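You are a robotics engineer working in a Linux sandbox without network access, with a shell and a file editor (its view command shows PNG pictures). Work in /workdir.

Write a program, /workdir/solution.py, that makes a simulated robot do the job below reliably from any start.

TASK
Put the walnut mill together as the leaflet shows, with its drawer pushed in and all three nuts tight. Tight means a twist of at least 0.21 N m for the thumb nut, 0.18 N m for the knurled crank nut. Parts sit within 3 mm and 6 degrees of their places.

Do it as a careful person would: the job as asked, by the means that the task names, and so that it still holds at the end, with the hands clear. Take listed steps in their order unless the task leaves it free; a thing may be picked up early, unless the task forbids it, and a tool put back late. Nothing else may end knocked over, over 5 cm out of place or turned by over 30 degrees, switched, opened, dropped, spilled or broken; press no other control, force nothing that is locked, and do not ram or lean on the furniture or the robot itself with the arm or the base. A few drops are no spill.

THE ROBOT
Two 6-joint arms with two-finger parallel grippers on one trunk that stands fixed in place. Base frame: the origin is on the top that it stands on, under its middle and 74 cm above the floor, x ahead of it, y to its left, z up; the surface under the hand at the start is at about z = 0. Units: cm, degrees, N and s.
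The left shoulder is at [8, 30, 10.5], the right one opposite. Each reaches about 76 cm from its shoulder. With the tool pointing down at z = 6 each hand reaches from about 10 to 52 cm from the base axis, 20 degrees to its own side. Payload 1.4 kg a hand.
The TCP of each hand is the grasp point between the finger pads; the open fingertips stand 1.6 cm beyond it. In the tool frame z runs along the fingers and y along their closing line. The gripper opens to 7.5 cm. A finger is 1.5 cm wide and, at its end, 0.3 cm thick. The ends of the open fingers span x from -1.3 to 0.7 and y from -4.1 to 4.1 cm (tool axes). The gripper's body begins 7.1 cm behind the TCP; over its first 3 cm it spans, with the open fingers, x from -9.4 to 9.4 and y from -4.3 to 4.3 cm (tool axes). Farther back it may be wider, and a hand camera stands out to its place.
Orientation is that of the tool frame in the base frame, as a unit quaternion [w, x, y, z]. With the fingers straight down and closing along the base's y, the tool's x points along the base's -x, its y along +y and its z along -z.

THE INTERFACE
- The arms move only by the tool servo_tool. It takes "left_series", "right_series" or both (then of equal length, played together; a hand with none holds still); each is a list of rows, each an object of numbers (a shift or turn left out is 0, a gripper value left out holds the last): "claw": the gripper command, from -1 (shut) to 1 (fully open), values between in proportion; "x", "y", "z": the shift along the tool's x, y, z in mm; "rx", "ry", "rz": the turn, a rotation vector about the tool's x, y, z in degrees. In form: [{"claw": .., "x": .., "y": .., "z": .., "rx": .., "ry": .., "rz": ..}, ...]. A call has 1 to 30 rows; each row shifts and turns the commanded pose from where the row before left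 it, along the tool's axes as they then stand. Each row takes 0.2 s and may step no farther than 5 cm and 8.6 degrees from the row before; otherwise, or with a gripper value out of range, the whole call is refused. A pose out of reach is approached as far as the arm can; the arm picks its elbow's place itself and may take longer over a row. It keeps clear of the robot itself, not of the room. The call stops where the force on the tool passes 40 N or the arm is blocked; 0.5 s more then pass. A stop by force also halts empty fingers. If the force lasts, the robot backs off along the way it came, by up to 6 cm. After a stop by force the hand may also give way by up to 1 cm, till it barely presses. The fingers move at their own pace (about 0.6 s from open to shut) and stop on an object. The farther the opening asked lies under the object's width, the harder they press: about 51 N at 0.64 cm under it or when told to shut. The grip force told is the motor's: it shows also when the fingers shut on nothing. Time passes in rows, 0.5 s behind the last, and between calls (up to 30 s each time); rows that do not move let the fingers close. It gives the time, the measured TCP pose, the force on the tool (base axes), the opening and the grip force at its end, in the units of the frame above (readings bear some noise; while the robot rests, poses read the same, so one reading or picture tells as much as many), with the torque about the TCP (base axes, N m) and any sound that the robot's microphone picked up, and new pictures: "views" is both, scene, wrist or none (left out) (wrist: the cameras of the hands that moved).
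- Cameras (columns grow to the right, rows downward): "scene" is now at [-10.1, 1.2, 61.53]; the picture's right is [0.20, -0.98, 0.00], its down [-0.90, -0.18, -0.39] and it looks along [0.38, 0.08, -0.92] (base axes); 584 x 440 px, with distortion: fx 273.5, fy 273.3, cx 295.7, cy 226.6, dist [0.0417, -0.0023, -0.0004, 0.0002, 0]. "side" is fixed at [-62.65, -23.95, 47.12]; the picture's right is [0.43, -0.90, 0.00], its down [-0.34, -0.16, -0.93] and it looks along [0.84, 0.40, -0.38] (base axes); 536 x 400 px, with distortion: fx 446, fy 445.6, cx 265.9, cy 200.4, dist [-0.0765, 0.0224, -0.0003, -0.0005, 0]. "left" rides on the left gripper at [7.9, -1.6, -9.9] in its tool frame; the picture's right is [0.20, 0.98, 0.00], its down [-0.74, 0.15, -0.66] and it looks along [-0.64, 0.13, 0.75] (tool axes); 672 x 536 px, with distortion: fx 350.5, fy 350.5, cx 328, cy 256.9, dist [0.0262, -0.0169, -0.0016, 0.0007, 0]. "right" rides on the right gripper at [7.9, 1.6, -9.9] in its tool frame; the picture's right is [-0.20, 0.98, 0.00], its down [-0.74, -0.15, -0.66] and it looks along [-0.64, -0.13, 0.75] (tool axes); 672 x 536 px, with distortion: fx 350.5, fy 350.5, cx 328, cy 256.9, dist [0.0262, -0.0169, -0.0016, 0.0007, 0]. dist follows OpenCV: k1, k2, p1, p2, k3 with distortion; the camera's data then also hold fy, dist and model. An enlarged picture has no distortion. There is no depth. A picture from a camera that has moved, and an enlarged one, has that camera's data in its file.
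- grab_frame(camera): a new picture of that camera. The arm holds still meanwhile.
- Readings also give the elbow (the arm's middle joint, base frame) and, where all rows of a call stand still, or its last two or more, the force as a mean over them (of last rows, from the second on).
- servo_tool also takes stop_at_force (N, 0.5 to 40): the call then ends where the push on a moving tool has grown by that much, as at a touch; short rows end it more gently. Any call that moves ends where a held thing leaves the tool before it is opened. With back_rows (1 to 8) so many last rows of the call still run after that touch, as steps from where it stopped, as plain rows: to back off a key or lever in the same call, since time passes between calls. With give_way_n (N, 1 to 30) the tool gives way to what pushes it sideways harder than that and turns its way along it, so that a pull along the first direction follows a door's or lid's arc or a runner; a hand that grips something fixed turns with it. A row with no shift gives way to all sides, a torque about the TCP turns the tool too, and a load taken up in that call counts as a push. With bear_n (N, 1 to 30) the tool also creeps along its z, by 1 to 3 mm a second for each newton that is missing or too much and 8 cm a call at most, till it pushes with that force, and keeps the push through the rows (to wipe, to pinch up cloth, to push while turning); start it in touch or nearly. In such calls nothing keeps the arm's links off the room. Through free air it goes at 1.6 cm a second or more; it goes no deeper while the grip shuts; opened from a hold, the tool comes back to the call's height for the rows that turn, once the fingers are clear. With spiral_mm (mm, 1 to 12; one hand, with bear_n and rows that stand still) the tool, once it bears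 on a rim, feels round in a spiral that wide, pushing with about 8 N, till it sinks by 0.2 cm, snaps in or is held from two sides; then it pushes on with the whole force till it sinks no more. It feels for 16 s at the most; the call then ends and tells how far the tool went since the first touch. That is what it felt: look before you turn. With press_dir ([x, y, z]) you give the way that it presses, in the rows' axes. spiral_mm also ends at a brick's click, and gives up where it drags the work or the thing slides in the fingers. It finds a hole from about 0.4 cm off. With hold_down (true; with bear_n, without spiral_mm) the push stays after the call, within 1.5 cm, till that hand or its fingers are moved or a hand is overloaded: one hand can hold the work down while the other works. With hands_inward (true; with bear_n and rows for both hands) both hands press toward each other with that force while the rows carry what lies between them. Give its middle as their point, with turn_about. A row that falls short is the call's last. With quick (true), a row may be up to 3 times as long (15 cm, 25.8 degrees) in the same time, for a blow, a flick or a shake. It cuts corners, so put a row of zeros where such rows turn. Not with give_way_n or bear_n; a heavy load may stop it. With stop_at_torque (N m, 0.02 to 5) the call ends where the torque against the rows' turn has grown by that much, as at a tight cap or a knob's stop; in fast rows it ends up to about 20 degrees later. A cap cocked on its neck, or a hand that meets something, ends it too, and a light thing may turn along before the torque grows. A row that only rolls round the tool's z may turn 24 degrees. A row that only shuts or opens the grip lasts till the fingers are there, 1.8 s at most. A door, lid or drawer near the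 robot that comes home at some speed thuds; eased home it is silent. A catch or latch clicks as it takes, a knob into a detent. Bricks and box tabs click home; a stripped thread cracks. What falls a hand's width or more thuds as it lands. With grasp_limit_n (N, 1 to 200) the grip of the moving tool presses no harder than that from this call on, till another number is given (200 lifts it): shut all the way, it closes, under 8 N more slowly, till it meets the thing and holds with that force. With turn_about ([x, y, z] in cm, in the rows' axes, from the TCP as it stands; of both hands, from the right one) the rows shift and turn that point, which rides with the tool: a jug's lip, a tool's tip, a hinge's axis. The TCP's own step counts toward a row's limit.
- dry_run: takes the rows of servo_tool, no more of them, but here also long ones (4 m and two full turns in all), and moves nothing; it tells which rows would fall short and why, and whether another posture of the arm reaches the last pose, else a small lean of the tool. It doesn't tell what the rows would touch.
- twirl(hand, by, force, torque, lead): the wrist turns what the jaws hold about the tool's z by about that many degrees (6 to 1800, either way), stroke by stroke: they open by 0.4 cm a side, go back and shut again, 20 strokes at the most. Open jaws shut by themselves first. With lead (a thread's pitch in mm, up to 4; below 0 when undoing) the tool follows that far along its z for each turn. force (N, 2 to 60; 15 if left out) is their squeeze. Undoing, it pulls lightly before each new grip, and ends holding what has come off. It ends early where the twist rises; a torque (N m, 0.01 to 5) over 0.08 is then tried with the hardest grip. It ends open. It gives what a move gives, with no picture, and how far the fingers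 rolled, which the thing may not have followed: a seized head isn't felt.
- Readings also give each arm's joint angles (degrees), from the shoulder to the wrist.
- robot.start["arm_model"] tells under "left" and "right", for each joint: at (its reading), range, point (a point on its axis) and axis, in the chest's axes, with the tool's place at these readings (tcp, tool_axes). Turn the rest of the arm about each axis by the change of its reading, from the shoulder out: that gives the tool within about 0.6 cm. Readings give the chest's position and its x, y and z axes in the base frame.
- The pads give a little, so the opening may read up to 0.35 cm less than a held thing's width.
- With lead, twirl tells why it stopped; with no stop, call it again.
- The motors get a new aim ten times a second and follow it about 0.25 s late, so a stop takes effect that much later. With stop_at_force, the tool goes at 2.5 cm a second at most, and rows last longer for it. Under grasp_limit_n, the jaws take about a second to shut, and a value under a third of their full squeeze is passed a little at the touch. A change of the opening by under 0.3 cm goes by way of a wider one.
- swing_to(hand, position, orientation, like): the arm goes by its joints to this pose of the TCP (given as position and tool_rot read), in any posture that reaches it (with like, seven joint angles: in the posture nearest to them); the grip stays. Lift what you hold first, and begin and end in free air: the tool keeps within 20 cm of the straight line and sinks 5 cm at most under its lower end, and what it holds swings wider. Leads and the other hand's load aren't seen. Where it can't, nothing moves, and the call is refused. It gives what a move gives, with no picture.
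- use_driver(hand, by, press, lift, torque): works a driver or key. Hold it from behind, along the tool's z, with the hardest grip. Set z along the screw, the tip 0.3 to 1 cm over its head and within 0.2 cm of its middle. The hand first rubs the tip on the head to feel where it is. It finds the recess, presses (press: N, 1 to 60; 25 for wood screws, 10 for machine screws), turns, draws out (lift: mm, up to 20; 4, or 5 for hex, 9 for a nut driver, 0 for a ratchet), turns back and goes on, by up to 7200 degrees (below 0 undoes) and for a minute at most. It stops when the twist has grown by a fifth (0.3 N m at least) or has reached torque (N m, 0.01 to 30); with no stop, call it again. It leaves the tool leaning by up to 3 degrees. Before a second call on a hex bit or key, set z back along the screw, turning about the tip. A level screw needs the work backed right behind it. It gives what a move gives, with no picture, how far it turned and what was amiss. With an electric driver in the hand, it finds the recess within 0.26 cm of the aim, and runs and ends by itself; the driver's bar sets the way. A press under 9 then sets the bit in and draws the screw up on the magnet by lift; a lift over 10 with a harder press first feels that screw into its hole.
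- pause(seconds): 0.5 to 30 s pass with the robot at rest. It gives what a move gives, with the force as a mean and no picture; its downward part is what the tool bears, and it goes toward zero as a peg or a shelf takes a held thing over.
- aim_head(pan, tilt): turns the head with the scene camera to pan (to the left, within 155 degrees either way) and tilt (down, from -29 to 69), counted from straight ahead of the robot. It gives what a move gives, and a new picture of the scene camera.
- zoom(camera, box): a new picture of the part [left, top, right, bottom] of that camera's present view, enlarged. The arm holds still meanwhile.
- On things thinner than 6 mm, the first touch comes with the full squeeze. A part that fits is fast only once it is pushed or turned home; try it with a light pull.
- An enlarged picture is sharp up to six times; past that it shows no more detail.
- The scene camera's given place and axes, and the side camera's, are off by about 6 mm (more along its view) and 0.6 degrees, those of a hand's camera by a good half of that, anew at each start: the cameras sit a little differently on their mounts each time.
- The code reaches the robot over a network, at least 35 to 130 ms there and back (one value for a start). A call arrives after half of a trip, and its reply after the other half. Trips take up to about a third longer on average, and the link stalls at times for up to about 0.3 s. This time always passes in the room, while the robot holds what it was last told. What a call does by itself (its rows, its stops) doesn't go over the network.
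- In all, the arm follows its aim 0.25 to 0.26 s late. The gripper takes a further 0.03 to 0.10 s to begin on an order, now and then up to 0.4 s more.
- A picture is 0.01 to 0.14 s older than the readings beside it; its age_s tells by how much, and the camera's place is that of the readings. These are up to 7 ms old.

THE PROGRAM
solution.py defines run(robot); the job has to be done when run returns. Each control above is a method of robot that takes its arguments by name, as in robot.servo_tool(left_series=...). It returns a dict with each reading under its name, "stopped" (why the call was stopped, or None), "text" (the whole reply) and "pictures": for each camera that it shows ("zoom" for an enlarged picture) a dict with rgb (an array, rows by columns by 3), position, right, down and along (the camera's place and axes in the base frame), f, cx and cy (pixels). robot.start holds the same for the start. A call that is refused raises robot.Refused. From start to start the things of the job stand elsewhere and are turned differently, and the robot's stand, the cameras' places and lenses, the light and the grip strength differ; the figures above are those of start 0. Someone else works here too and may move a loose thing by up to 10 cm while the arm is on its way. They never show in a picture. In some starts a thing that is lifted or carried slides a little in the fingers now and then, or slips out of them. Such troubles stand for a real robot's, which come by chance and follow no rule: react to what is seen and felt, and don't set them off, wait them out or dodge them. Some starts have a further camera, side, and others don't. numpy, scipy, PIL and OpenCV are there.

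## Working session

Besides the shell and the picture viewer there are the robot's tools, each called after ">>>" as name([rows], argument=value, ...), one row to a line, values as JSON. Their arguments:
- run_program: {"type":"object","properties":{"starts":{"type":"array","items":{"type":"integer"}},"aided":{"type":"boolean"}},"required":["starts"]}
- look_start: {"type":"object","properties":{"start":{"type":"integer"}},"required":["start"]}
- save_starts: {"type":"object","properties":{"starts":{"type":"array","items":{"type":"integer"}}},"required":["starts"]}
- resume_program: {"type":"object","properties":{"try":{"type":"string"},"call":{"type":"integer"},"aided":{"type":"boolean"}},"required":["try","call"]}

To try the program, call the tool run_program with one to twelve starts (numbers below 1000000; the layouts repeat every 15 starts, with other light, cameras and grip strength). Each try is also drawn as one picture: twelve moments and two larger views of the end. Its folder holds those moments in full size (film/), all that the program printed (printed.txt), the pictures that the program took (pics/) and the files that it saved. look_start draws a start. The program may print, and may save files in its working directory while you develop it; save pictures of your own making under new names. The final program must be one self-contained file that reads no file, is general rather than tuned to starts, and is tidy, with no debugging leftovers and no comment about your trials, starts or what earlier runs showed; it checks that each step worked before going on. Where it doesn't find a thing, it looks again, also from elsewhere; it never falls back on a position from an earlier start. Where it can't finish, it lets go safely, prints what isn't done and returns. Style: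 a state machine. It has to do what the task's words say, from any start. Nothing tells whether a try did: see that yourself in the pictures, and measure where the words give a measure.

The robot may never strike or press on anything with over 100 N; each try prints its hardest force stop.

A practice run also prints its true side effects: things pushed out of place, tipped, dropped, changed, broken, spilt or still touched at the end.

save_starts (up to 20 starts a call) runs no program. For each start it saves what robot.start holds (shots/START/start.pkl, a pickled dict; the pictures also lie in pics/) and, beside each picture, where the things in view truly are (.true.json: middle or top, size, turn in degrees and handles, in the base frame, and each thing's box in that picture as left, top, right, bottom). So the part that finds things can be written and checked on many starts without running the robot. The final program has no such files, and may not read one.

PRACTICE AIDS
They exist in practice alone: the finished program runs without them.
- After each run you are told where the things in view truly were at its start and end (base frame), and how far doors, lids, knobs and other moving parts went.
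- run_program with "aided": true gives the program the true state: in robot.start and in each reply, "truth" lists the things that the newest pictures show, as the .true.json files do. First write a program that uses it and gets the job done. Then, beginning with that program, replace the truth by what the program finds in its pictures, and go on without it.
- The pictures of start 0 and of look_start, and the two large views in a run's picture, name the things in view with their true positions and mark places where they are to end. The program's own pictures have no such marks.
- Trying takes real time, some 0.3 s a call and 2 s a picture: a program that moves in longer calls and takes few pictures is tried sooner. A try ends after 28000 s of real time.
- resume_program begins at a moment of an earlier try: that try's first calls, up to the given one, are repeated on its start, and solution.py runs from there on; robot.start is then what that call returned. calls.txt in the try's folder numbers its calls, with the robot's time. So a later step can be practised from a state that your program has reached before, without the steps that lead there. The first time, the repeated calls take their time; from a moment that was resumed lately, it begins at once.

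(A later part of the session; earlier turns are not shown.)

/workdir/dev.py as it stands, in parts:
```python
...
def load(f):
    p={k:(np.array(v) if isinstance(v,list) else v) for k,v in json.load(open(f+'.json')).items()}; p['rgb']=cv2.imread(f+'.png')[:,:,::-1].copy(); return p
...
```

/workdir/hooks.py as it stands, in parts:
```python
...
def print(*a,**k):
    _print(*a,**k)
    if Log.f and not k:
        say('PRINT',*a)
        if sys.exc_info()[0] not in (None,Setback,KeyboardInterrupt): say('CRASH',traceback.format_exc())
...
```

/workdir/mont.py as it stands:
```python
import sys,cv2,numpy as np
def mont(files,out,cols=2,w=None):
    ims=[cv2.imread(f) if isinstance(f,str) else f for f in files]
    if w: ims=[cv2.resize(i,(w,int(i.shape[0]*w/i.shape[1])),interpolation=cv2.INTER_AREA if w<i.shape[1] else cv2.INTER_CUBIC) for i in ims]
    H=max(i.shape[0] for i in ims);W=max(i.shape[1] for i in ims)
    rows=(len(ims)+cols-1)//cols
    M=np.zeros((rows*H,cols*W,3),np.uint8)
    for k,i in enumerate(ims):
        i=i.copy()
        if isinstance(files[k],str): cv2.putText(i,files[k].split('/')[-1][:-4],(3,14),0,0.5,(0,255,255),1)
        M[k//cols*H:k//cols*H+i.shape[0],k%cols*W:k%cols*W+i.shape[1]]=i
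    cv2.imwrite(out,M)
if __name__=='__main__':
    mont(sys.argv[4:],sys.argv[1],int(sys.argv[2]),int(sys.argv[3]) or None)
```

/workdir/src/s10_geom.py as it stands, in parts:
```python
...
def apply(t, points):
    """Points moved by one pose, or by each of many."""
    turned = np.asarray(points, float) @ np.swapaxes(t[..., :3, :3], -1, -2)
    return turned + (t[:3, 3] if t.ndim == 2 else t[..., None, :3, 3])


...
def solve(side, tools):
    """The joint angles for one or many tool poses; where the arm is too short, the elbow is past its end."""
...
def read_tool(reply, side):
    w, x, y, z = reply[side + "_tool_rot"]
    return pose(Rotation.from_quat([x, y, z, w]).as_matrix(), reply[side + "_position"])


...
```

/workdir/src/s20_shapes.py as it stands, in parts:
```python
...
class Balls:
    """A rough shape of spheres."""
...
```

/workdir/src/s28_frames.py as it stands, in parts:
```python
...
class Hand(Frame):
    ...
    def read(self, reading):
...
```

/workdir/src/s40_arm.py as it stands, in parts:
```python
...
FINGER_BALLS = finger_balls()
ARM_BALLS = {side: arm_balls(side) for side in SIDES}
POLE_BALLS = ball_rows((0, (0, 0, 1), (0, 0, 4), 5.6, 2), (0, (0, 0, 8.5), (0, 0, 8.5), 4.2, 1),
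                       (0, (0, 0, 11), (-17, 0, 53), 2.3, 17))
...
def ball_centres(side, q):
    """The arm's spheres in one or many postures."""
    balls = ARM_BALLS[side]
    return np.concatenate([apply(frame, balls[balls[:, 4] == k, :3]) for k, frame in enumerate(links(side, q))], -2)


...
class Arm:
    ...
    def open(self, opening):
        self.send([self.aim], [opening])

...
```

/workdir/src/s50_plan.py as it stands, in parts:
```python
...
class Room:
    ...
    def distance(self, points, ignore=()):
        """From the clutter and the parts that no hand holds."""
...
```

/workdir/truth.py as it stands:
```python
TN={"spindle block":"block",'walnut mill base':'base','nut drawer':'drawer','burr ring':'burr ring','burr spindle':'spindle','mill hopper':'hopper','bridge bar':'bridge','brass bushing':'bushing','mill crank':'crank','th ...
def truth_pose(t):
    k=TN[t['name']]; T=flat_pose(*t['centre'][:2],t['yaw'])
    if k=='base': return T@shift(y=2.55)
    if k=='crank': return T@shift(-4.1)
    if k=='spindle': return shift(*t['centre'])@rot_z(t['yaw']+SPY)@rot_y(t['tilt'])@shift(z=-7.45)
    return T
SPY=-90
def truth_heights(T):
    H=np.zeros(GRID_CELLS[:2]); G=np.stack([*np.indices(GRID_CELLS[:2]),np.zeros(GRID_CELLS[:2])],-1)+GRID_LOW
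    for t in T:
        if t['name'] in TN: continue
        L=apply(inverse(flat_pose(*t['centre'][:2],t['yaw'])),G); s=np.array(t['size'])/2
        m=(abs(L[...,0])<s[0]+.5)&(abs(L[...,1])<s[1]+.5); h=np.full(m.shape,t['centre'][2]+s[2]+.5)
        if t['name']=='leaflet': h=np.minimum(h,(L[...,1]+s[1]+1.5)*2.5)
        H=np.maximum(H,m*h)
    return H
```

```bash
cd /workdir; cp -r src bak/src_j; cat src/s20_shapes.py src/s25_parts.py src/s45_kinds.py; cat ed.py tr.sh l.sh
```

```text
# ----------------------------------------------------------------------------
# Solid models: they give the edges to look for, what hides what, and clearances.
# ----------------------------------------------------------------------------

EDGE_STEP = 0.12
ALL_ROUND = np.array([unit(v) for v in product((-1, 0, 1), repeat=3)])


class Solid:
    """A primitive at a pose within its shape, less the primitives cut out of it."""

    def __init__(self, low, high, at, cuts):
        self.low, self.high = np.asarray(low, float), np.asarray(high, float)
        self.at = np.eye(4) if at is None else at
        self.back = inverse(self.at)
        self.cuts = cuts

    def contains(self, points):
        inside = self.fills(apply(self.back, points))
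        for cut in self.cuts:
            inside[inside] = ~cut.contains(points[inside])
        return inside

    def blocks(self, points, eye):
        """Which of the points this solid hides from the eye."""
        local = apply(self.back, points)
        ray = apply(self.back, eye) - local + 1e-9
        a, b = (self.low - local) / ray, (self.high - local) / ray
        enter = np.maximum(np.minimum(a, b).max(1), 0)
        leave = np.minimum(np.maximum(a, b).min(1), 1)
        hit = leave > enter
        if hit.any():
            share = enter[hit, None] + (leave - enter)[hit, None] * np.linspace(0.01, 0.99, 24)
            hit[hit] = self.contains(points[hit, None] + share[..., None] * (eye - points[hit, None])).any(1)
        return hit

    def placed(self, points, tangents):
        points, tangents = np.vstack([np.zeros((0, 3))] + points), np.vstack([np.zeros((0, 3))] + tangents)
        return apply(self.at, points), tangents @ self.at[:3, :3].T

    def lines(self, pairs):
        points, tangents = [], []
        for a, b in pairs:
            n = max(1, round(norm(b - a) / EDGE_STEP))
            points.append(a + (b - a) * ((np.arange(n) + 0.5) / n)[:, None])
            tangents.append(np.tile(unit(b - a), (n, 1)))
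        return self.placed(points, tangents)

    def outline(self, eye):
        return self.lines([])


class Prism(Solid):
    """The convex solid between two polygons whose corners correspond."""

    def __init__(self, first, second, at=None, cuts=()):
        self.first, self.second = np.array(first, float), np.array(second, float)
        self.corners = np.vstack([self.first, self.second])
        self.planes = np.unique(ConvexHull(self.corners).equations.round(6), axis=0)
        super().__init__(self.corners.min(0), self.corners.max(0), at, cuts)

    def fills(self, local):
        return (local @ self.planes[:, :3].T < -self.planes[:, 3]).all(-1)

    def creases(self):
        a, b = self.first, self.second
        return self.lines([*zip(a, b), *zip(a, np.roll(a, 1, 0)), *zip(b, np.roll(b, 1, 0))])


def box(x, y, z, **more):
    """A box; each extent is a pair of bounds or a half width."""
    (x0, x1), (y0, y1), (z0, z1) = [e if isinstance(e, tuple) else (-e, e) for e in (x, y, z)]
    plan = [(x0, y0), (x1, y0), (x1, y1), (x0, y1)]
    return Prism([(*p, z0) for p in plan], [(*p, z1) for p in plan], **more)


class Lathe(Solid):
    """A solid of revolution about z, from (radius, height) pairs in rising order."""

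    def __init__(self, *profile, at=None, cuts=()):
        self.radii, self.heights = np.array(profile, float).T
        self.heights = self.heights + 1e-6 * np.arange(len(profile))
        r = self.radii.max()
        ring = np.array([heading(a) for a in range(0, 360, 20)])
        self.corners = np.vstack([ring * r + UP * z for r, z in profile])
        super().__init__((-r, -r, self.heights[0]), (r, r, self.heights[-1]), at, cuts)

    def fills(self, local):
        return np.hypot(local[..., 0], local[..., 1]) < np.interp(local[..., 2], self.heights, self.radii, 0, 0)

    def creases(self):
        points, tangents = [], []
        for r, z in zip(self.radii, self.heights):
            a = np.linspace(0, 2 * math.pi, max(12, round(2 * math.pi * r / EDGE_STEP)), endpoint=False)
            points.append(np.stack([r * np.cos(a), r * np.sin(a), z + 0 * a], 1))
            tangents.append(np.stack([-np.sin(a), np.cos(a), 0 * a], 1))
        return self.placed(points, tangents)

    def outline(self, eye):
        eye = apply(self.back, eye)
        pairs = []
        for r0, r1, z0, z1 in zip(self.radii, self.radii[1:], self.heights, self.heights[1:]):
            cosine = (r0 + (r1 - r0) * (eye[2] - z0) / (z1 - z0)) / max(norm(eye[:2]), 1e-6)
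            if abs(cosine) < 1 and z1 - z0 > 0.15:
                for sign in (-1, 1):
                    way = heading(bearing(eye) + sign * math.degrees(math.acos(cosine)))
                    pairs.append((way * r0 + UP * z0, way * r1 + UP * z1))
        return self.lines(pairs)


class Shape:
    """A union of solids. Edges within the vague solids are not looked for."""

    def __init__(self, *solids, vague=()):
        self.solids, self.vague = solids, vague
        self.lumps = [apply(s.at, s.corners) for s in solids]
        self.corners = np.vstack(self.lumps)
        self.hull = self.corners[np.unique((self.corners @ ALL_ROUND.T).argmax(0))]
        self.low, self.high = self.corners.min(0), self.corners.max(0)
        self.middle = (self.low + self.high) / 2
        self.radius = float(np.linalg.norm(self.corners - self.middle, axis=1).max())
        self.cell = min(0.3, self.radius / 20)

    def contains(self, points):
        return np.any([s.contains(points) for s in self.solids], 0)

    def on_surface(self, pieces, creased):
        """Of candidate edge points, those on the surface, with tangents and outward directions."""
        points, tangents = (np.vstack(column) for column in zip(*pieces))
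        u = np.cross(tangents, (0.53, 0.31, 0.79))
        u /= np.linalg.norm(u, axis=1, keepdims=True)
        a = np.linspace(0, 2 * math.pi, 36 if creased else 8, endpoint=False)[:, None]
        around = u[:, None] * np.cos(a) + np.cross(tangents, u)[:, None] * np.sin(a)
        inside = self.contains(points[:, None] + 0.015 * around)
        share = inside.mean(1)
        keep = (share > 0.05) & (share < 0.95) & (abs(share - 0.5) > 0.09 if creased else True)
        for solid in self.vague:
            keep &= ~solid.contains(points)
        out = -(around * inside[..., None]).sum(1)[keep]
        return points[keep], tangents[keep], out / (np.linalg.norm(out, axis=1, keepdims=True) + 1e-9)

    @cached_property
    def creases(self):
        return self.on_surface([p.creases() for s in self.solids for p in (s, *s.cuts)], True)

    def edges(self, eye):
        outline = self.on_surface([s.outline(eye) for s in self.solids], False)
        return [np.vstack(pair) for pair in zip(self.creases, outline)]

    def blocks(self, points, eye):
        ray = points - eye
        share = np.clip(ray @ (self.middle - eye) / (ray ** 2).sum(1), 0, 1)
        open_ = np.flatnonzero(np.linalg.norm(eye + share[:, None] * ray - self.middle, axis=1) < self.radius)
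        hidden = np.zeros(len(points), bool)
        for solid in self.solids:
            if len(open_):
                hit = solid.blocks(points[open_], eye)
                hidden[open_[hit]] = True
                open_ = open_[~hit]
        return hidden

    @cached_property
    def field(self):
        """The first grid point, the signed distances on the grid, and points on the skin."""
        half = np.ceil(((self.high - self.low) / 2 + 1.5) / self.cell)
        axes = [m + self.cell * np.arange(-n, n + 1) for m, n in zip(self.middle, half)]
        grid = np.stack(np.meshgrid(*axes, indexing="ij"), -1)
        inside = self.contains(grid)
        depth = ndimage.distance_transform_edt(inside)
        signed = np.where(inside, 0.5 - depth, ndimage.distance_transform_edt(~inside) - 0.5) * self.cell
        skin = grid[depth == 1]
        skin = skin[np.argsort(-np.linalg.norm(skin - self.middle, axis=1))]
        first = np.unique(np.floor(skin / (self.radius / 3.2)), axis=0, return_index=True)[1]
        return grid[0, 0, 0].copy(), signed.astype(np.float32), skin[first]

    @property
    def skin(self):
        return self.field[2]

    @cached_property
    def core(self):
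        """Points strewn through the inside."""
        points = RANDOM.uniform(self.low, self.high, (4000, 3))
        return points[self.contains(points)][:400]

    def distance(self, points):
        origin, signed, _ = self.field
        index = (points - origin) / self.cell
        held = np.clip(index, 0, np.array(signed.shape) - 1)
        near = ndimage.map_coordinates(signed, held.T, order=1)
        return near + 0.8 * self.cell * np.linalg.norm(index - held, axis=1)


class Balls:
    """A rough shape of spheres."""

    def __init__(self, centres, radii):
        self.centres, self.radii = centres, radii

    @property
    def lumps(self):
        return self.centres[:, None] + self.radii[:, None, None] * ALL_ROUND

    def blocks(self, points, eye):
        offsets = self.centres - eye
        apart = np.linalg.norm(offsets, axis=1) > self.radii + 2
        length = np.linalg.norm(points - eye, axis=1, keepdims=True)
        along = (points - eye) / length @ offsets[apart].T
        aside = (offsets[apart] ** 2).sum(1) - along ** 2
        return ((aside < self.radii[apart] ** 2) & (along > 0) & (along < length)).any(1)

    def distance(self, points):
        return (cdist(points, self.centres) - self.radii).min(1)


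# ----------------------------------------------------------------------------
# The mill's parts. Each has its origin on its axis, at its lower end; the front is toward -y.
# ----------------------------------------------------------------------------

POSTS = (5.38, -5.38)


def rod(radius, low, high, **more):
    return Lathe((radius, low), (radius, high), **more)


def nut_shape(radius, bore):
    collar = 0.62 * radius
    return Shape(Lathe((collar, 0), (collar, 0.5), (radius, 0.5), (radius, 1.4), cuts=[rod(bore, 0, 1.4)]))


BASE = Shape(
    box(7.47, (-11.48, 6.36), (0, 1.52)),
    box(6.21, 6.03, (1.52, 9.3), cuts=[box(4.6, (-7, 5), (1.5, 6.0)), rod(2.1, 5, 9.4)]),
    box(6.86, 6.43, (9.3, 9.8), cuts=[rod(2.0, 9.3, 9.8)]),
    rod(3.5, 9.8, 10.6, cuts=[rod(2.69, 9.8, 10.6), box(0.47, 4, (9.8, 10.601))]),
    rod(0.88, 6.2, 7.8, cuts=[rod(0.45, 6.6, 7.8)]),
    *[Lathe((0.4, 9.8), (0.4, 18.7), (0.3, 18.85), at=shift(x)) for x in POSTS])
DRAWER = Shape(
    box(4.4, (-3.8, 6.65), (0, 3.95), cuts=[box(4.05, (-3.45, 6.3), (0.3, 3.95))]),
    box(5.2, (-4.6, -3.8), (0, 4.5)),
    Lathe((0.9, -6.65), (0.9, -5.75), (0.4, -5.75), (0.4, -4.6), at=shift(z=2.4) @ rot_x(-90)))
RING = Shape(
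    rod(2.6, 0, 2, cuts=[rod(1.85, 0, 2)]),
    *[box(0.39, reach, (0, 0.8)) for reach in ((2.5, 3.3), (-3.3, -2.5))])
SPINDLE = Shape(
    Lathe((0.4, 0), (0.4, 3.1), (1.65, 3.1), (0.85, 5.5), (0.6, 5.5), (0.6, 12.6)),
    box(0.4, 0.4, (12.6, 13.3)),
    rod(0.3, 13.3, 14.9))
HOPPER = Shape(Lathe((3.3, 0), (3.3, 1.2), (3.1, 1.2), (4.3, 4.2), (4.3, 5.4),
                     cuts=[Lathe((2.68, 0), (2.68, 1.2), (4.0, 4.2), (4.0, 5.4))]))
BRIDGE = Shape(box(6.8, 1.5, (0, 1), cuts=[rod(0.96, 0, 1), *[rod(0.48, 0, 1, at=shift(x)) for x in POSTS]]))
BUSHING = Shape(Lathe((0.87, 0), (0.87, 1), (1.3, 1), (1.3, 2.1), cuts=[rod(0.65, 0, 2.1)]))
CRANK = Shape(
    rod(1.3, 0, 0.8, cuts=[box(0.48, 0.48, (0, 0.8))]),
    box((0.9, 9.3), 0.82, (0, 0.7)),
    Lathe((0.6, 0.7), (1.26, 2.15), (1.26, 3.75), (0.8, 4.4), at=shift(8.25)))
THUMB_NUT = nut_shape(1.48, 0.48)
CRANK_NUT = nut_shape(1.27, 0.385)
BLOCK = Shape(box(3.5, 3.5, (0, 3), cuts=[rod(0.48, 0, 3)]))
LEAFLET = Shape(Prism(*[[(x, 0, 0), (x, 15.1, 26.5), (x, 19, 0)] for x in (-21, 21)]), vague=[box(22, (15.3, 20), 27)])


# ----------------------------------------------------------------------------
# How each part can lie and be held.
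# ----------------------------------------------------------------------------

ROUND = np.arange(0, 360, 10)
LEANS = np.arange(-180, 180, 5)


class Kind:
    """A kind of part.

    turns: the turns about its axis that make no difference to a hand.
    pinches: where the pads may hold it: (pose with y along the closing line, width, how poor a hold it is).
    tips: how it can lie on the table, as turns from upright; the usual way comes first.
    marks: the shape by which an almost round part shows its turn, and after how many degrees that repeats.
    """

    def __init__(self, name, shape, colours, turns, pinches, tips, marks=None):
        self.name, self.shape, self.pinches, self.marks = name, shape, pinches, marks
        self.colours, self.round = colours.split(), turns is ROUND
        self.turns = rot_z(np.array(turns, float))
        self.rests = [moved(tip, -UP * apply(tip, shape.corners)[:, 2].min()) for tip in tips]

    def lying(self, rest, step):
        """One way of lying at all the turns that differ, with the middle over the origin."""
        period = 360 / len(self.turns) if abs(rest[2, 2]) > 0.99 else 360
        return rot_z(np.arange(0, period, step)) @ moved(rest, apply(rest, self.shape.middle) * (-1, -1, 0))

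    def alike(self, places):
        return (np.array(places)[:, None] @ self.turns).reshape(-1, 4, 4)

    @cached_property
    def grasps(self):
        """The tool's poses on the part, with their widths and costs."""
        found = []
        for pinch, width, cost in self.pinches:
            tools = pinch @ rot_y(-LEANS) @ DOWN @ shift(*-PAD)
            fingers = FINGER_BALLS[:, :3] + np.outer(FINGER_BALLS[:, 4], (0, width / 2 + 0.3, 0))
            palm = ARM_BALLS["left"][ARM_BALLS["left"][:, 4] == 6]
            room = self.shape.distance(apply(tools, palm[:, :3]).reshape(-1, 3)).reshape(len(tools), -1) - palm[:, 3]
            clear = ~self.shape.contains(apply(tools, fingers)).any(1) & (room.min(1) > 0.8)
            found += [(tool, width, cost) for tool in tools[clear]]
        return [np.array(column) for column in zip(*found)]


def both_ways(*pinches):
    return [(at @ rot_z(angle), width, cost) for at, width, cost in pinches for angle in (0, 180)]


def across(width, *heights):
    """Pinches across a round part; the first height is the best."""
    return [(shift(z=z), width, 0.3 * k) for k, z in enumerate(heights)]


UPRIGHT, UPSIDE_DOWN, ON_EDGE = np.eye(4), rot_y(180), rot_y(90)
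DRAWER_KNOB, CRANK_KNOB, KNOB_WIDTH = vec(0, -6.65, 2.4), vec(8.25, 0, 3.0), 2.52
KINDS = {kind.name: kind for kind in (
    Kind("base", BASE, "green mahogany", [0], [], [UPRIGHT]),
    Kind("leaflet", LEAFLET, "paper", [0], [], [UPRIGHT]),
    Kind("drawer", DRAWER, "pine mahogany", [0],
         both_ways(*[(shift(x, -4.03, 3.3), 1.15, 0.1 * abs(x)) for x in (-1.5, 0, 1.5)],
                   *[(flat_pose(x, -0.8, 90, 2.8), 0.35, 0.4) for x in (-4.22, 4.22)], (flat_pose(0, -6.2, 90, 2.4), 1.8, 4.0)),
         [UPRIGHT, UPSIDE_DOWN @ rot_x(3), ON_EDGE @ rot_z(-4.4), rot_y(-90) @ rot_z(4.4), rot_x(-90)]),
    Kind("block", BLOCK, "pine", [0, 90, 180, 270], [], [UPRIGHT]),
    Kind("bridge", BRIDGE, "green", [0, 180], [(shift(x, 0, 0.95), 3.0, 0.15 * abs(x)) for x in (-4.2, -2.5, 0, 2.5, 4.2)],
         [UPRIGHT, rot_x(90)]),
    Kind("crank", CRANK, "green pine", [0],
         both_ways(*[(flat_pose(0, 0, angle, 0.92), 2.6, abs(angle) / 60) for angle in (-24, -12, 0, 12, 24)],
                   *[(shift(x, 0, 0.9), 1.64, 0.1 * x) for x in (2.8, 4.8)],
                   *[(shift(*CRANK_KNOB) @ rot_z(angle), KNOB_WIDTH, 1.5) for angle in range(0, 180, 12)]),
         [UPRIGHT, rot_y(158.5), rot_x(90), rot_x(-90)]),
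    Kind("hopper", HOPPER, "cream", ROUND,
         [(shift(0, y, 4.95), 0.3, 0.0) for y in (-4.15, 4.15)] + [(shift(z=0.5), 6.6, 2.0)],
         [UPRIGHT, UPSIDE_DOWN, rot_y(76.6)]),
    Kind("spindle", SPINDLE, "steel", ROUND, across(1.2, 9.0, 7.8, 6.8, 10.2) + [(shift(z=11.4), 1.2, 5.0)],
         [rot_y(96.5)], (Shape(SPINDLE.solids[1]), 90)),
    Kind("burr ring", RING, "steel", [0, 180],
         [(flat_pose(0, 0, angle, 1.8), 5.2, 0.0) for angle in range(0, 180, 15)]
         + [(rot_z(angle) @ shift(0, y, 1.8), 0.75, 0.7) for angle in range(0, 180, 15) for y in (-2.22, 2.22)]
         + [(shift(z=0.6) @ rot_z(90), 5.2, 1.0)],
         [UPRIGHT, UPSIDE_DOWN, ON_EDGE], (Shape(*RING.solids[1:], vague=[rod(2.65, -1, 3)]), 180)),
    Kind("bushing", BUSHING, "brass", ROUND, across(2.6, 1.98, 1.2), [UPRIGHT, UPSIDE_DOWN, ON_EDGE]),
    Kind("thumb nut", THUMB_NUT, "black", ROUND, across(2.96, 1.1, 0.4), [UPRIGHT, UPSIDE_DOWN, ON_EDGE]),
    Kind("crank nut", CRANK_NUT, "steel", ROUND, across(2.54, 1.1, 0.4), [UPRIGHT, UPSIDE_DOWN, ON_EDGE]))}


class Part(Body):
    def __init__(self, kind, base):
        super().__init__(kind.shape, base)
        self.kind = kind
        self.found = False
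        self.missed_at = []
        self.turned = 0.0

    @property
    def lies_as_usual(self):
        return len(self.kind.rests) == 1 or angle_between(self.world[2, :3], self.kind.rests[0][2, :3]) < 30


@contextmanager
def disregarded(parts):
    """Has some found parts out of the plans for a while."""
    for part in parts:
        part.found = False
    try:
        yield
    finally:
        for part in parts:
            part.found = True
def sub(f,*pairs):
    f='/workdir/'+(f if '.' in f else 'src/'+f+'.py'); s=open(f).read()
    for a,b in zip(pairs[::2],pairs[1::2]):
        assert s.count(a)==1,(f,s.count(a),a[:80])
        s=s.replace(a,b)
    open(f,'w').write(s)
def between(f,a,b,new):
    """replace from a up to (not including) b; b None = end"""
    f='/workdir/'+(f if '.' in f else 'src/'+f+'.py'); s=open(f).read(); assert s.count(a)==1,(f,s.count(a),a)
    i=s.index(a); j=len(s) if b is None else s.index(b,i+1)
    open(f,'w').write(s[:i]+new+s[j:])
#!/bin/bash
# tr.sh run start pattern [from] [to]
awk -v a=${4:-0} -v b=${5:-99999} '($1+0>=a && $1+0<=b)' /workdir/runs/$(printf %03d $((10#$1)))_start$2/trace.txt | grep -E "${3:-.}" | sed -E 's/ +/ /g; s/\[ /[/g; s/ \]/]/g; s/([ [-])0\./\1./g' | cut -c1-${W:-200}
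#!/bin/bash
W=300 ./tr.sh "$@" | sed -E 's/ w [0-9.]+ F \[[^]]*\] Tz \S+//; s/ pad \[[^]]*\]//; s/dhand \[[^]]*\] dlocal \[(\S+ \S+ \S+)[^]]*\] true-est/dl \1 t-e/; s/LOOK //; s/ cpu=[0-9]+//; s/<pass_gate//'| cut -c1-${W:-150}
```

```bash
cd /workdir; grep -n "robot's body" runs/032_start48/trace.txt | head -5 | cut -c1-300; grep -c "robot's body" runs/0[23]*/trace.txt | grep -v ':0'; cat dev.py
```

```text
611:756   !! right hand out of reach, approached as far as the arm can: row 24 (row 24: the arm would meet the robot's body; short by 2.2 cm and 3.0 degrees)
620:762   !! right hand out of reach, approached as far as the arm can: row 1 (row 1: the arm would meet the robot's body; short by 0.8 cm and 2.0 degrees)
629:767   !! right hand out of reach, approached as far as the arm can: row 1 (row 1: the arm would meet the robot's body; short by 0.9 cm and 2.0 degrees)
638:772   !! right hand out of reach, approached as far as the arm can: row 1 (row 1: the arm would meet the robot's body; short by 1.2 cm and 2.0 degrees)
647:777   !! right hand out of reach, approached as far as the arm can: row 1 (row 1: the arm would meet the robot's body; short by 1.3 cm and 2.0 degrees)
runs/028_start34/trace.txt:27
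runs/032_start48/trace.txt:5
import glob,pickle,json,sys
for f in sorted(glob.glob('/workdir/src/s*.py')): exec(compile(open(f).read(),f,'exec'))
from mont import mont
from scipy.spatial import cKDTree
np.set_printoptions(precision=2,suppress=True,linewidth=170)
def load(f):
    p={k:(np.array(v) if isinstance(v,list) else v) for k,v in json.load(open(f+'.json')).items()}; p['rgb']=cv2.imread(f+'.png')[:,:,::-1].copy(); return p
def campose(p):
    u,_,v=np.linalg.svd(np.array([p['right'],p['down'],p['along']]).T); return pose(u@v,p['position'])
def mkpic(p,parent=None,frame=None):
    rgb=p['rgb']
    if 'dist' in p:
        K=np.array([[p['f'],0,p['cx']],[0,p['fy'],p['cy']],[0,0,1]]);K2=K.copy();K2[1,1]=p['f']
        rgb=cv2.undistort(rgb,K,np.array(p['dist']),None,K2)
    if frame is None:
        frame=Frame(parent).put(parent,campose(p))
    P=Picture(rgb,p['f'],(p['cx'],p['cy']),frame)
    if 'dist' in p: P.masked[:6]=P.masked[-6:]=1; P.masked[:,:6]=P.masked[:,-6:]=1
    return P
def draw(P,sights,k=1.5,txt=''):
    im=cv2.resize((255*(P.rgb[:,:,::-1]/255)**.6).astype(np.uint8),None,fx=k,fy=k,interpolation=cv2.INTER_CUBIC)
    for s in sights:
        if s.picture is not P: continue
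        px=(P.project(apply(s.body.world,s.points))[0]+.5)*k-.5
        for (u,v),m in zip(np.clip(px,-9,9000),s.matched): cv2.circle(im,(int(u*8),int(v*8)),8,(0,255,0) if m else (0,0,255),-1,cv2.LINE_AA,3)
    cv2.putText(im,txt,(4,18),0,.6,(0,255,255),1,cv2.LINE_AA)
    return im
def calibrate(make,par,fits,bodies,iters=4,sig=.2,width=1.5,fixed=()):
    names=[n for n in par if n not in fixed]; p0=dict(par)
    for it in range(iters):
        keys={(b.key,) if hasattr(b,'key') else () for b in bodies}; kof=lambda b:(b.key,) if hasattr(b,'key') else ()
        SH={k:make(*k,**par) for k in keys}; ALT={k:[make(*k,**{**par,n:par[n]+.01}) for n in names] for k in keys}
        for b in bodies: b.shape=SH[kof(b)]
        H=np.eye(len(names))/sig**2; g=-np.array([par[n]-p0[n] for n in names])/sig**2
        for F in fits:
            F.look(); F.refine((2*width,width))
            A=[];y=[];W=[]
            for s in F.sights:
                px,sl,sc=s.linearise(F.loose); s.probe(px,int(4*width)+3); miss=s.match(px,np.hypot(width,.012*sc)); lk=s.likely
                rows=np.einsum("nc,nck->nk",s.normal,sl); J=np.zeros((len(px),len(names)))
                if s.body in bodies:
                    eye=apply(inverse(s.body.world),s.picture.camera.place); sh=SH[kof(s.body)]; alt=ALT[kof(s.body)]
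                    def at(shape):
                        P,T,_=shape.edges(eye)
                        d,i=cKDTree(np.c_[P,.3*T]).query(np.c_[s.points,.3*s.tangents],k=4)
                        D=P[i]-s.points[:,None]; Tm=T[i]+s.tangents[:,None]; Tm/=np.linalg.norm(Tm,axis=2,keepdims=True)+1e-9
                        D-=(D*Tm).sum(2,keepdims=True)*Tm
                        D=D[np.arange(len(D)),np.linalg.norm(D,axis=2).argmin(1)]
                        ok=np.linalg.norm(D,axis=1)<.03
                        return ((s.picture.project(apply(s.body.world,s.points+D))[0]-px)*s.normal).sum(1),ok
                    b0,ok0=at(sh)
                    for k,a in enumerate(alt):
                        b1,ok=at(a); J[:,k]=(b1-b0)/.01*ok*ok0
                A.append(np.c_[J,rows]);y.append(miss);W.append(lk/(lk+.2)/(2*np.hypot(.6,.02*sc))**2)
            if not A: continue
            A=np.vstack(A);y=np.concatenate(y);W=np.concatenate(W);n=len(names)
            N=A.T@(A*W[:,None]);b=A.T@(W*y); N[n:,n:]+=np.eye(len(N)-n); b[n:]-=F.state
            K=N[:n,n:]@np.linalg.inv(N[n:,n:]); H+=N[:n,:n]-K@N[n:,:n]; g+=b[:n]-K@b[n:]
        d=np.linalg.solve(H,g)
        for n,v in zip(names,d): par[n]+=v
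    sd=np.sqrt(np.diag(np.linalg.inv(H)))
    print(', '.join(f'{n}={par[n]:.3f}({s*1000:.0f})' for n,s in zip(names,sd)))
    return par
exec(open('/workdir/plot.py').read())

class FakeRobot:
    def __init__(s,start): s.start=start
def draw_balls(im,P,c,r,k=1,col=(0,255,255)):
    px,d=P.project(c)
    for p,dd,rr in zip(px,d,r):
        if dd>rr+1 and abs(p).max()<5000: cv2.circle(im,(int(p[0]*k),int(p[1]*k)),int(k*rr*P.focal/dd),col,1,cv2.LINE_AA)
exec(open('/workdir/truth.py').read())
def truth_of(n):
    n%=15; T=[]
    def add(L):
        for t in L:
            if not any(t['name']==u['name'] and norm(np.subtract(t['centre'],u['centre']))<1 for u in T): T.append(t)
    for f in glob.glob(f'/workdir/runs/00[39]_start{n}/log.pkl'):
        for _,_,r,_ in pickle.load(open(f,'rb')): add(r.get('truth') or [])
    for g in glob.glob(f'/workdir/shots/{n}/pics/*.true.json'):
        j=json.load(open(g)); add(j if isinstance(j,list) else j.get('things',j))
    return T
exec(compile(open('/workdir/hooks.py').read(),'/workdir/hooks.py','exec'))
TT=json.load(open('/workdir/keep/truths.json'))
def world_of(n):
    s=Job(FakeRobot(pickle.load(open(f'/workdir/shots/{n}/start.pkl','rb'))))
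    for t in TT[n]:
        if t['name'] in TN:
            p=next(p for p in s.parts if p.kind.name==TN[t['name']] and not p.found); p.put(s.table,truth_pose(t)); p.found=True
    s.room.set_clutter(truth_heights(TT[n])); s.room.rest={'left':vec(20,-35,100,55,0,0),'right':vec(-20,-35,100,55,0,0)}
    return s
def why(s,p,place,moves,top=6):
    tools,widths,poor=p.kind.grasps; at=((place@p.kind.turns)[:,None]@tools).reshape(-1,4,4); w=np.tile(widths,len(p.kind.turns))
    for a in s.arms.values():
        st=[(m@at,w,0) for m in moves]+[(moved(moves[0]@at,b*way_out(moves[0]@at)),np.minimum(w+1.4,7.5),.2*b) for b in (0,1.5,3.5,6)]
        Q=[solve(a.side,t) for t,_,_ in st]; J=np.array([joint_room(a.side,q) for q in Q]); ok=np.flatnonzero(J.min(0)>-5)
        if not len(ok): print(a.side,'out of reach',J.min(0).max()); continue
        C=np.array([s.room.clearance(a,q[ok],o[ok],[p])-wn for q,(t,o,wn) in zip(Q,st)]); S=np.array([strain(a.side,q[ok]) for q in Q]).max(0)
        sc=np.minimum(C.min((0,2)),(J.min(0)[ok]-5)/10)
        for k in np.argsort(-sc)[:top]:
            t=at[ok[k]]; print(a.side,'pad',apply(inverse(place)@t,PAD).round(1),'lean %.0f az %.0f'%(angle_between(t[:3,2],-UP),bearing(t[:3,1])-90),'q',Q[0][ok[k]].round(),'jr %.0f@%d'%(J[:,ok[k]].min(),J[:,ok[k]].argmin()),'strain %.1f'%S[k],'clear',C[:,k,:3].min(0),C[:,k,:3].argmin(0))
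def upto(s,n):
    for s.done,step in enumerate(STEPS[:n]):
        p=[p for p in s.loose_parts if p.kind.name==step.name][-1]; p.put(s.mill,s.part(step.holder).world@step.seat)
    s.done=n
def pano(n):
    S=pickle.load(open(f'/workdir/runs/009_start{n}/shots.pkl','rb'))
    r,W=[(r,p) for t,c,r,p in S if t=='whole'][0]; tiles=[p for t,c,r,p in S if t=='tile']
    s=Job(FakeRobot(pickle.load(open(f'/workdir/shots/{n}/start.pkl','rb')))); s.head.local=camera_pose(W)
    for a in s.arms.values(): a.note(r)
    P=s.scene.develop(W); k=3; big=cv2.resize(P.rgb,None,fx=k,fy=k,interpolation=cv2.INTER_CUBIC); ref=big.copy(); f=P.focal*k; c=(P.centre+.5)*k-.5
    for p in tiles:
        z=f/p['f']; M=np.array([[z,0,c[0]-z*p['cx']],[0,z,c[1]-z*p['cy']]])
        w=cv2.warpAffine(p['rgb'],M,big.shape[1::-1],flags=cv2.INTER_CUBIC,borderMode=cv2.BORDER_REPLICATE); m=cv2.warpAffine(np.ones(p['rgb'].shape[:2],np.uint8),M,big.shape[1::-1],flags=0)>0
        big[m]=np.clip(w[m]*np.median(ref[m]/(w[m]+.1),axis=0),0,255)
    return s,Picture(big,f,c,s.scene)
PANOS=(0,1,2,3,4,5,6,7,8,10,13,14)
def put_truth(s,n):
    for t in TT[n%15]:
        if t['name'] in TN:
            p=next(p for p in s.parts if p.kind.name==TN[t['name']] and not p.found); p.put(s.table,truth_pose(t)).loosen_flat(.15,1); p.found=True
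```

```bash
cd /workdir; cat > /tmp/a.py <<'E'
exec(open('dev.py').read())
for run,side in (('032_start48',None),('028_start34',None)):
    L=pickle.load(open(f'runs/{run}/log.pkl','rb'))
    P=Balls(POLE_BALLS[:,:3],POLE_BALLS[:,3]); c=0
    for n,name,k,r in L:
        if "robot's body" in r.get('text',''):
            side='left' if 'left_series' in k else 'right'
            q=solve(side,read_tool(r,side)); C=ball_centres(side,q); d=P.distance(C)-ARM_BALLS[side][:,3]
            w=r[side+'_gripper_width']; F=apply(read_tool(r,side),FINGER_BALLS[:,:3]+np.outer(FINGER_BALLS[:,4],(0,w/2,0)))
            print(run,n,side,q.round(),d.min().round(2),ARM_BALLS[side][d.argmin()],C[d.argmin()],'finger',P.distance(F).min().round(2)); c+=1
            if c>7: break
# smallest reading-space distances in runs w/o complaint
import glob
for f in sorted(glob.glob('runs/03[012]*/log.pkl')):
    L=pickle.load(open(f,'rb')); best=(99,)
    for n,name,k,r in L:
        if name=='servo_tool' and "robot's body" not in r['text']:
            side='left' if 'left_series' in k else 'right'
            q=solve(side,read_tool(r,side)); C=ball_centres(side,q); d=P.distance(C)-ARM_BALLS[side][:,3]
            if d.min()<best[0]: best=(d.min().round(2),n,ARM_BALLS[side][d.argmin()],C[d.argmin()])
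    print(f,best)
E
python3 /tmp/a.py
```

```text
032_start48 756 right [117. -16.  75.  66.   0. -13.] 4.61 [-8.3  2.1 -8.2  1.6  6. ] [-9.1  -6.78 47.19] finger 0.29
032_start48 762 right [117. -16.  76.  66.   0. -13.] 4.35 [-8.3  2.1 -8.2  1.6  6. ] [-9.17 -6.59 46.9 ] finger 0.07
032_start48 767 right [117. -17.  78.  65.   0. -13.] 4.26 [-8.3  2.1 -8.2  1.6  6. ] [-9.04 -6.49 46.46] finger -0.04
032_start48 772 right [116. -17.  78.  64.  -0. -13.] 4.25 [-8.3  2.1 -8.2  1.6  6. ] [-8.94 -6.44 46.18] finger 0.02
032_start48 777 right [116. -18.  80.  63.  -0. -13.] 4.22 [-8.3  2.1 -8.2  1.6  6. ] [-8.94 -6.46 45.81] finger 0.05
028_start34 270 left [-95. -45. 147.  55. -22. -95.] 8.2 [-0.2 -4.2 -8.2  1.6  6. ] [ 3.94 10.91 16.34] finger 6.49
028_start34 271 left [-95. -45. 147.  55. -22. -95.] 8.21 [-0.2 -4.2 -8.2  1.6  6. ] [ 3.94 10.9  16.36] finger 6.49
028_start34 272 left [-95. -45. 147.  55. -21. -95.] 8.2 [-0.2 -4.2 -8.2  1.6  6. ] [ 3.95 10.9  16.35] finger 6.49
028_start34 273 left [-95. -45. 147.  55. -21. -95.] 8.2 [-0.2 -4.2 -8.2  1.6  6. ] [ 3.95 10.9  16.35] finger 6.49
028_start34 274 left [-95. -45. 147.  55. -21. -95.] 8.2 [-0.2 -4.2 -8.2  1.6  6. ] [ 3.95 10.9  16.35] finger 6.49
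028_start34 275 left [-95. -45. 147.  55. -21. -95.] 8.2 [-0.2 -4.2 -8.2  1.6  6. ] [ 3.95 10.9  16.35] finger 6.49
028_start34 276 left [-95. -45. 147.  55. -22. -95.] 8.2 [-0.2 -4.2 -8.2  1.6  6. ] [ 3.95 10.9  16.35] finger 6.5
028_start34 277 left [-95. -45. 147.  55. -22. -95.] 8.19 [-0.2 -4.2 -8.2  1.6  6. ] [ 3.96 10.89 16.35] finger 6.5
runs/030_start34/log.pkl (np.float64(0.43), 179, array([-5.6, -4.2, -8.2,  1.6,  6. ]), array([ 1.59,  0.96, 18.24]))
runs/030_start35/log.pkl (np.float64(-0.74), 282, array([-8.3,  2.1, -8.2,  1.6,  6. ]), array([ 1.49, -4.79,  9.1 ]))
runs/030_start40/log.pkl (np.float64(3.35), 320, array([-2.9,  4.2, -8.2,  1.6,  6. ]), array([ 6.57, -6.19,  9.99]))
runs/030_start43/log.pkl (np.float64(3.96), 279, array([-0.2,  4.2, -8.2,  1.6,  6. ]), array([ 7.63,  5.72, 10.59]))
runs/031_start38/log.pkl (np.float64(0.65), 128, array([ 6.5,  0. , -7.4,  3.7,  3. ]), array([-5.63,  6.57, 23.13]))
runs/031_start39/log.pkl (np.float64(7.71), 78, array([-0.2,  4.2, -8.2,  1.6,  6. ]), array([13.9, -2.3,  8.9]))
runs/031_start42/log.pkl (np.float64(2.17), 535, array([  8.6,  -1.7, -10.8,   2.2,   6. ]), array([8.01, 5.55, 6.11]))
runs/031_start86/log.pkl (np.float64(1.15), 82, array([ 6.5,  0. , -7.4,  3.7,  3. ]), array([-3.37, -6.74, 25.5 ]))
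runs/032_start45/log.pkl (np.float64(2.17), 233, array([-8.3,  0. , -8.2,  1.6,  6. ]), array([8.65, 0.15, 7.58]))
runs/032_start46/log.pkl (np.float64(2.92), 637, array([-0.2, -4.2, -8.2,  1.6,  6. ]), array([ 8.53,  0.47, 10.28]))
runs/032_start47/log.pkl (np.float64(1.43), 90, array([-8.3, -4.2, -8.2,  1.6,  6. ]), array([ 2.83,  4.75, 13.16]))
runs/032_start48/log.pkl (np.float64(2.88), 742, array([-8.3, -4.2, -8.2,  1.6,  6. ]), array([-8.48, -5.18, 20.4 ]))
runs/032_start51/log.pkl (np.float64(2.82), 185, array([-0.2, -4.2, -8.2,  1.6,  6. ]), array([ 8.19, -0.33, 11.19]))
runs/032_start53/log.pkl (np.float64(0.65), 138, array([ 6.5,  0. , -7.4,  3.7,  3. ]), array([-5.86,  6.53, 22.94]))
runs/032_start54/log.pkl (np.float64(1.76), 797, array([ 6.5,  0. , -7.4,  3.7,  3. ]), array([-1.73, -7.61, 18.4 ]))
runs/032_start59/log.pkl (np.float64(3.8), 823, array([  8.6,  -1.7, -10.8,   2.2,   6. ]), array([11.27,  1.65,  6.17]))
```

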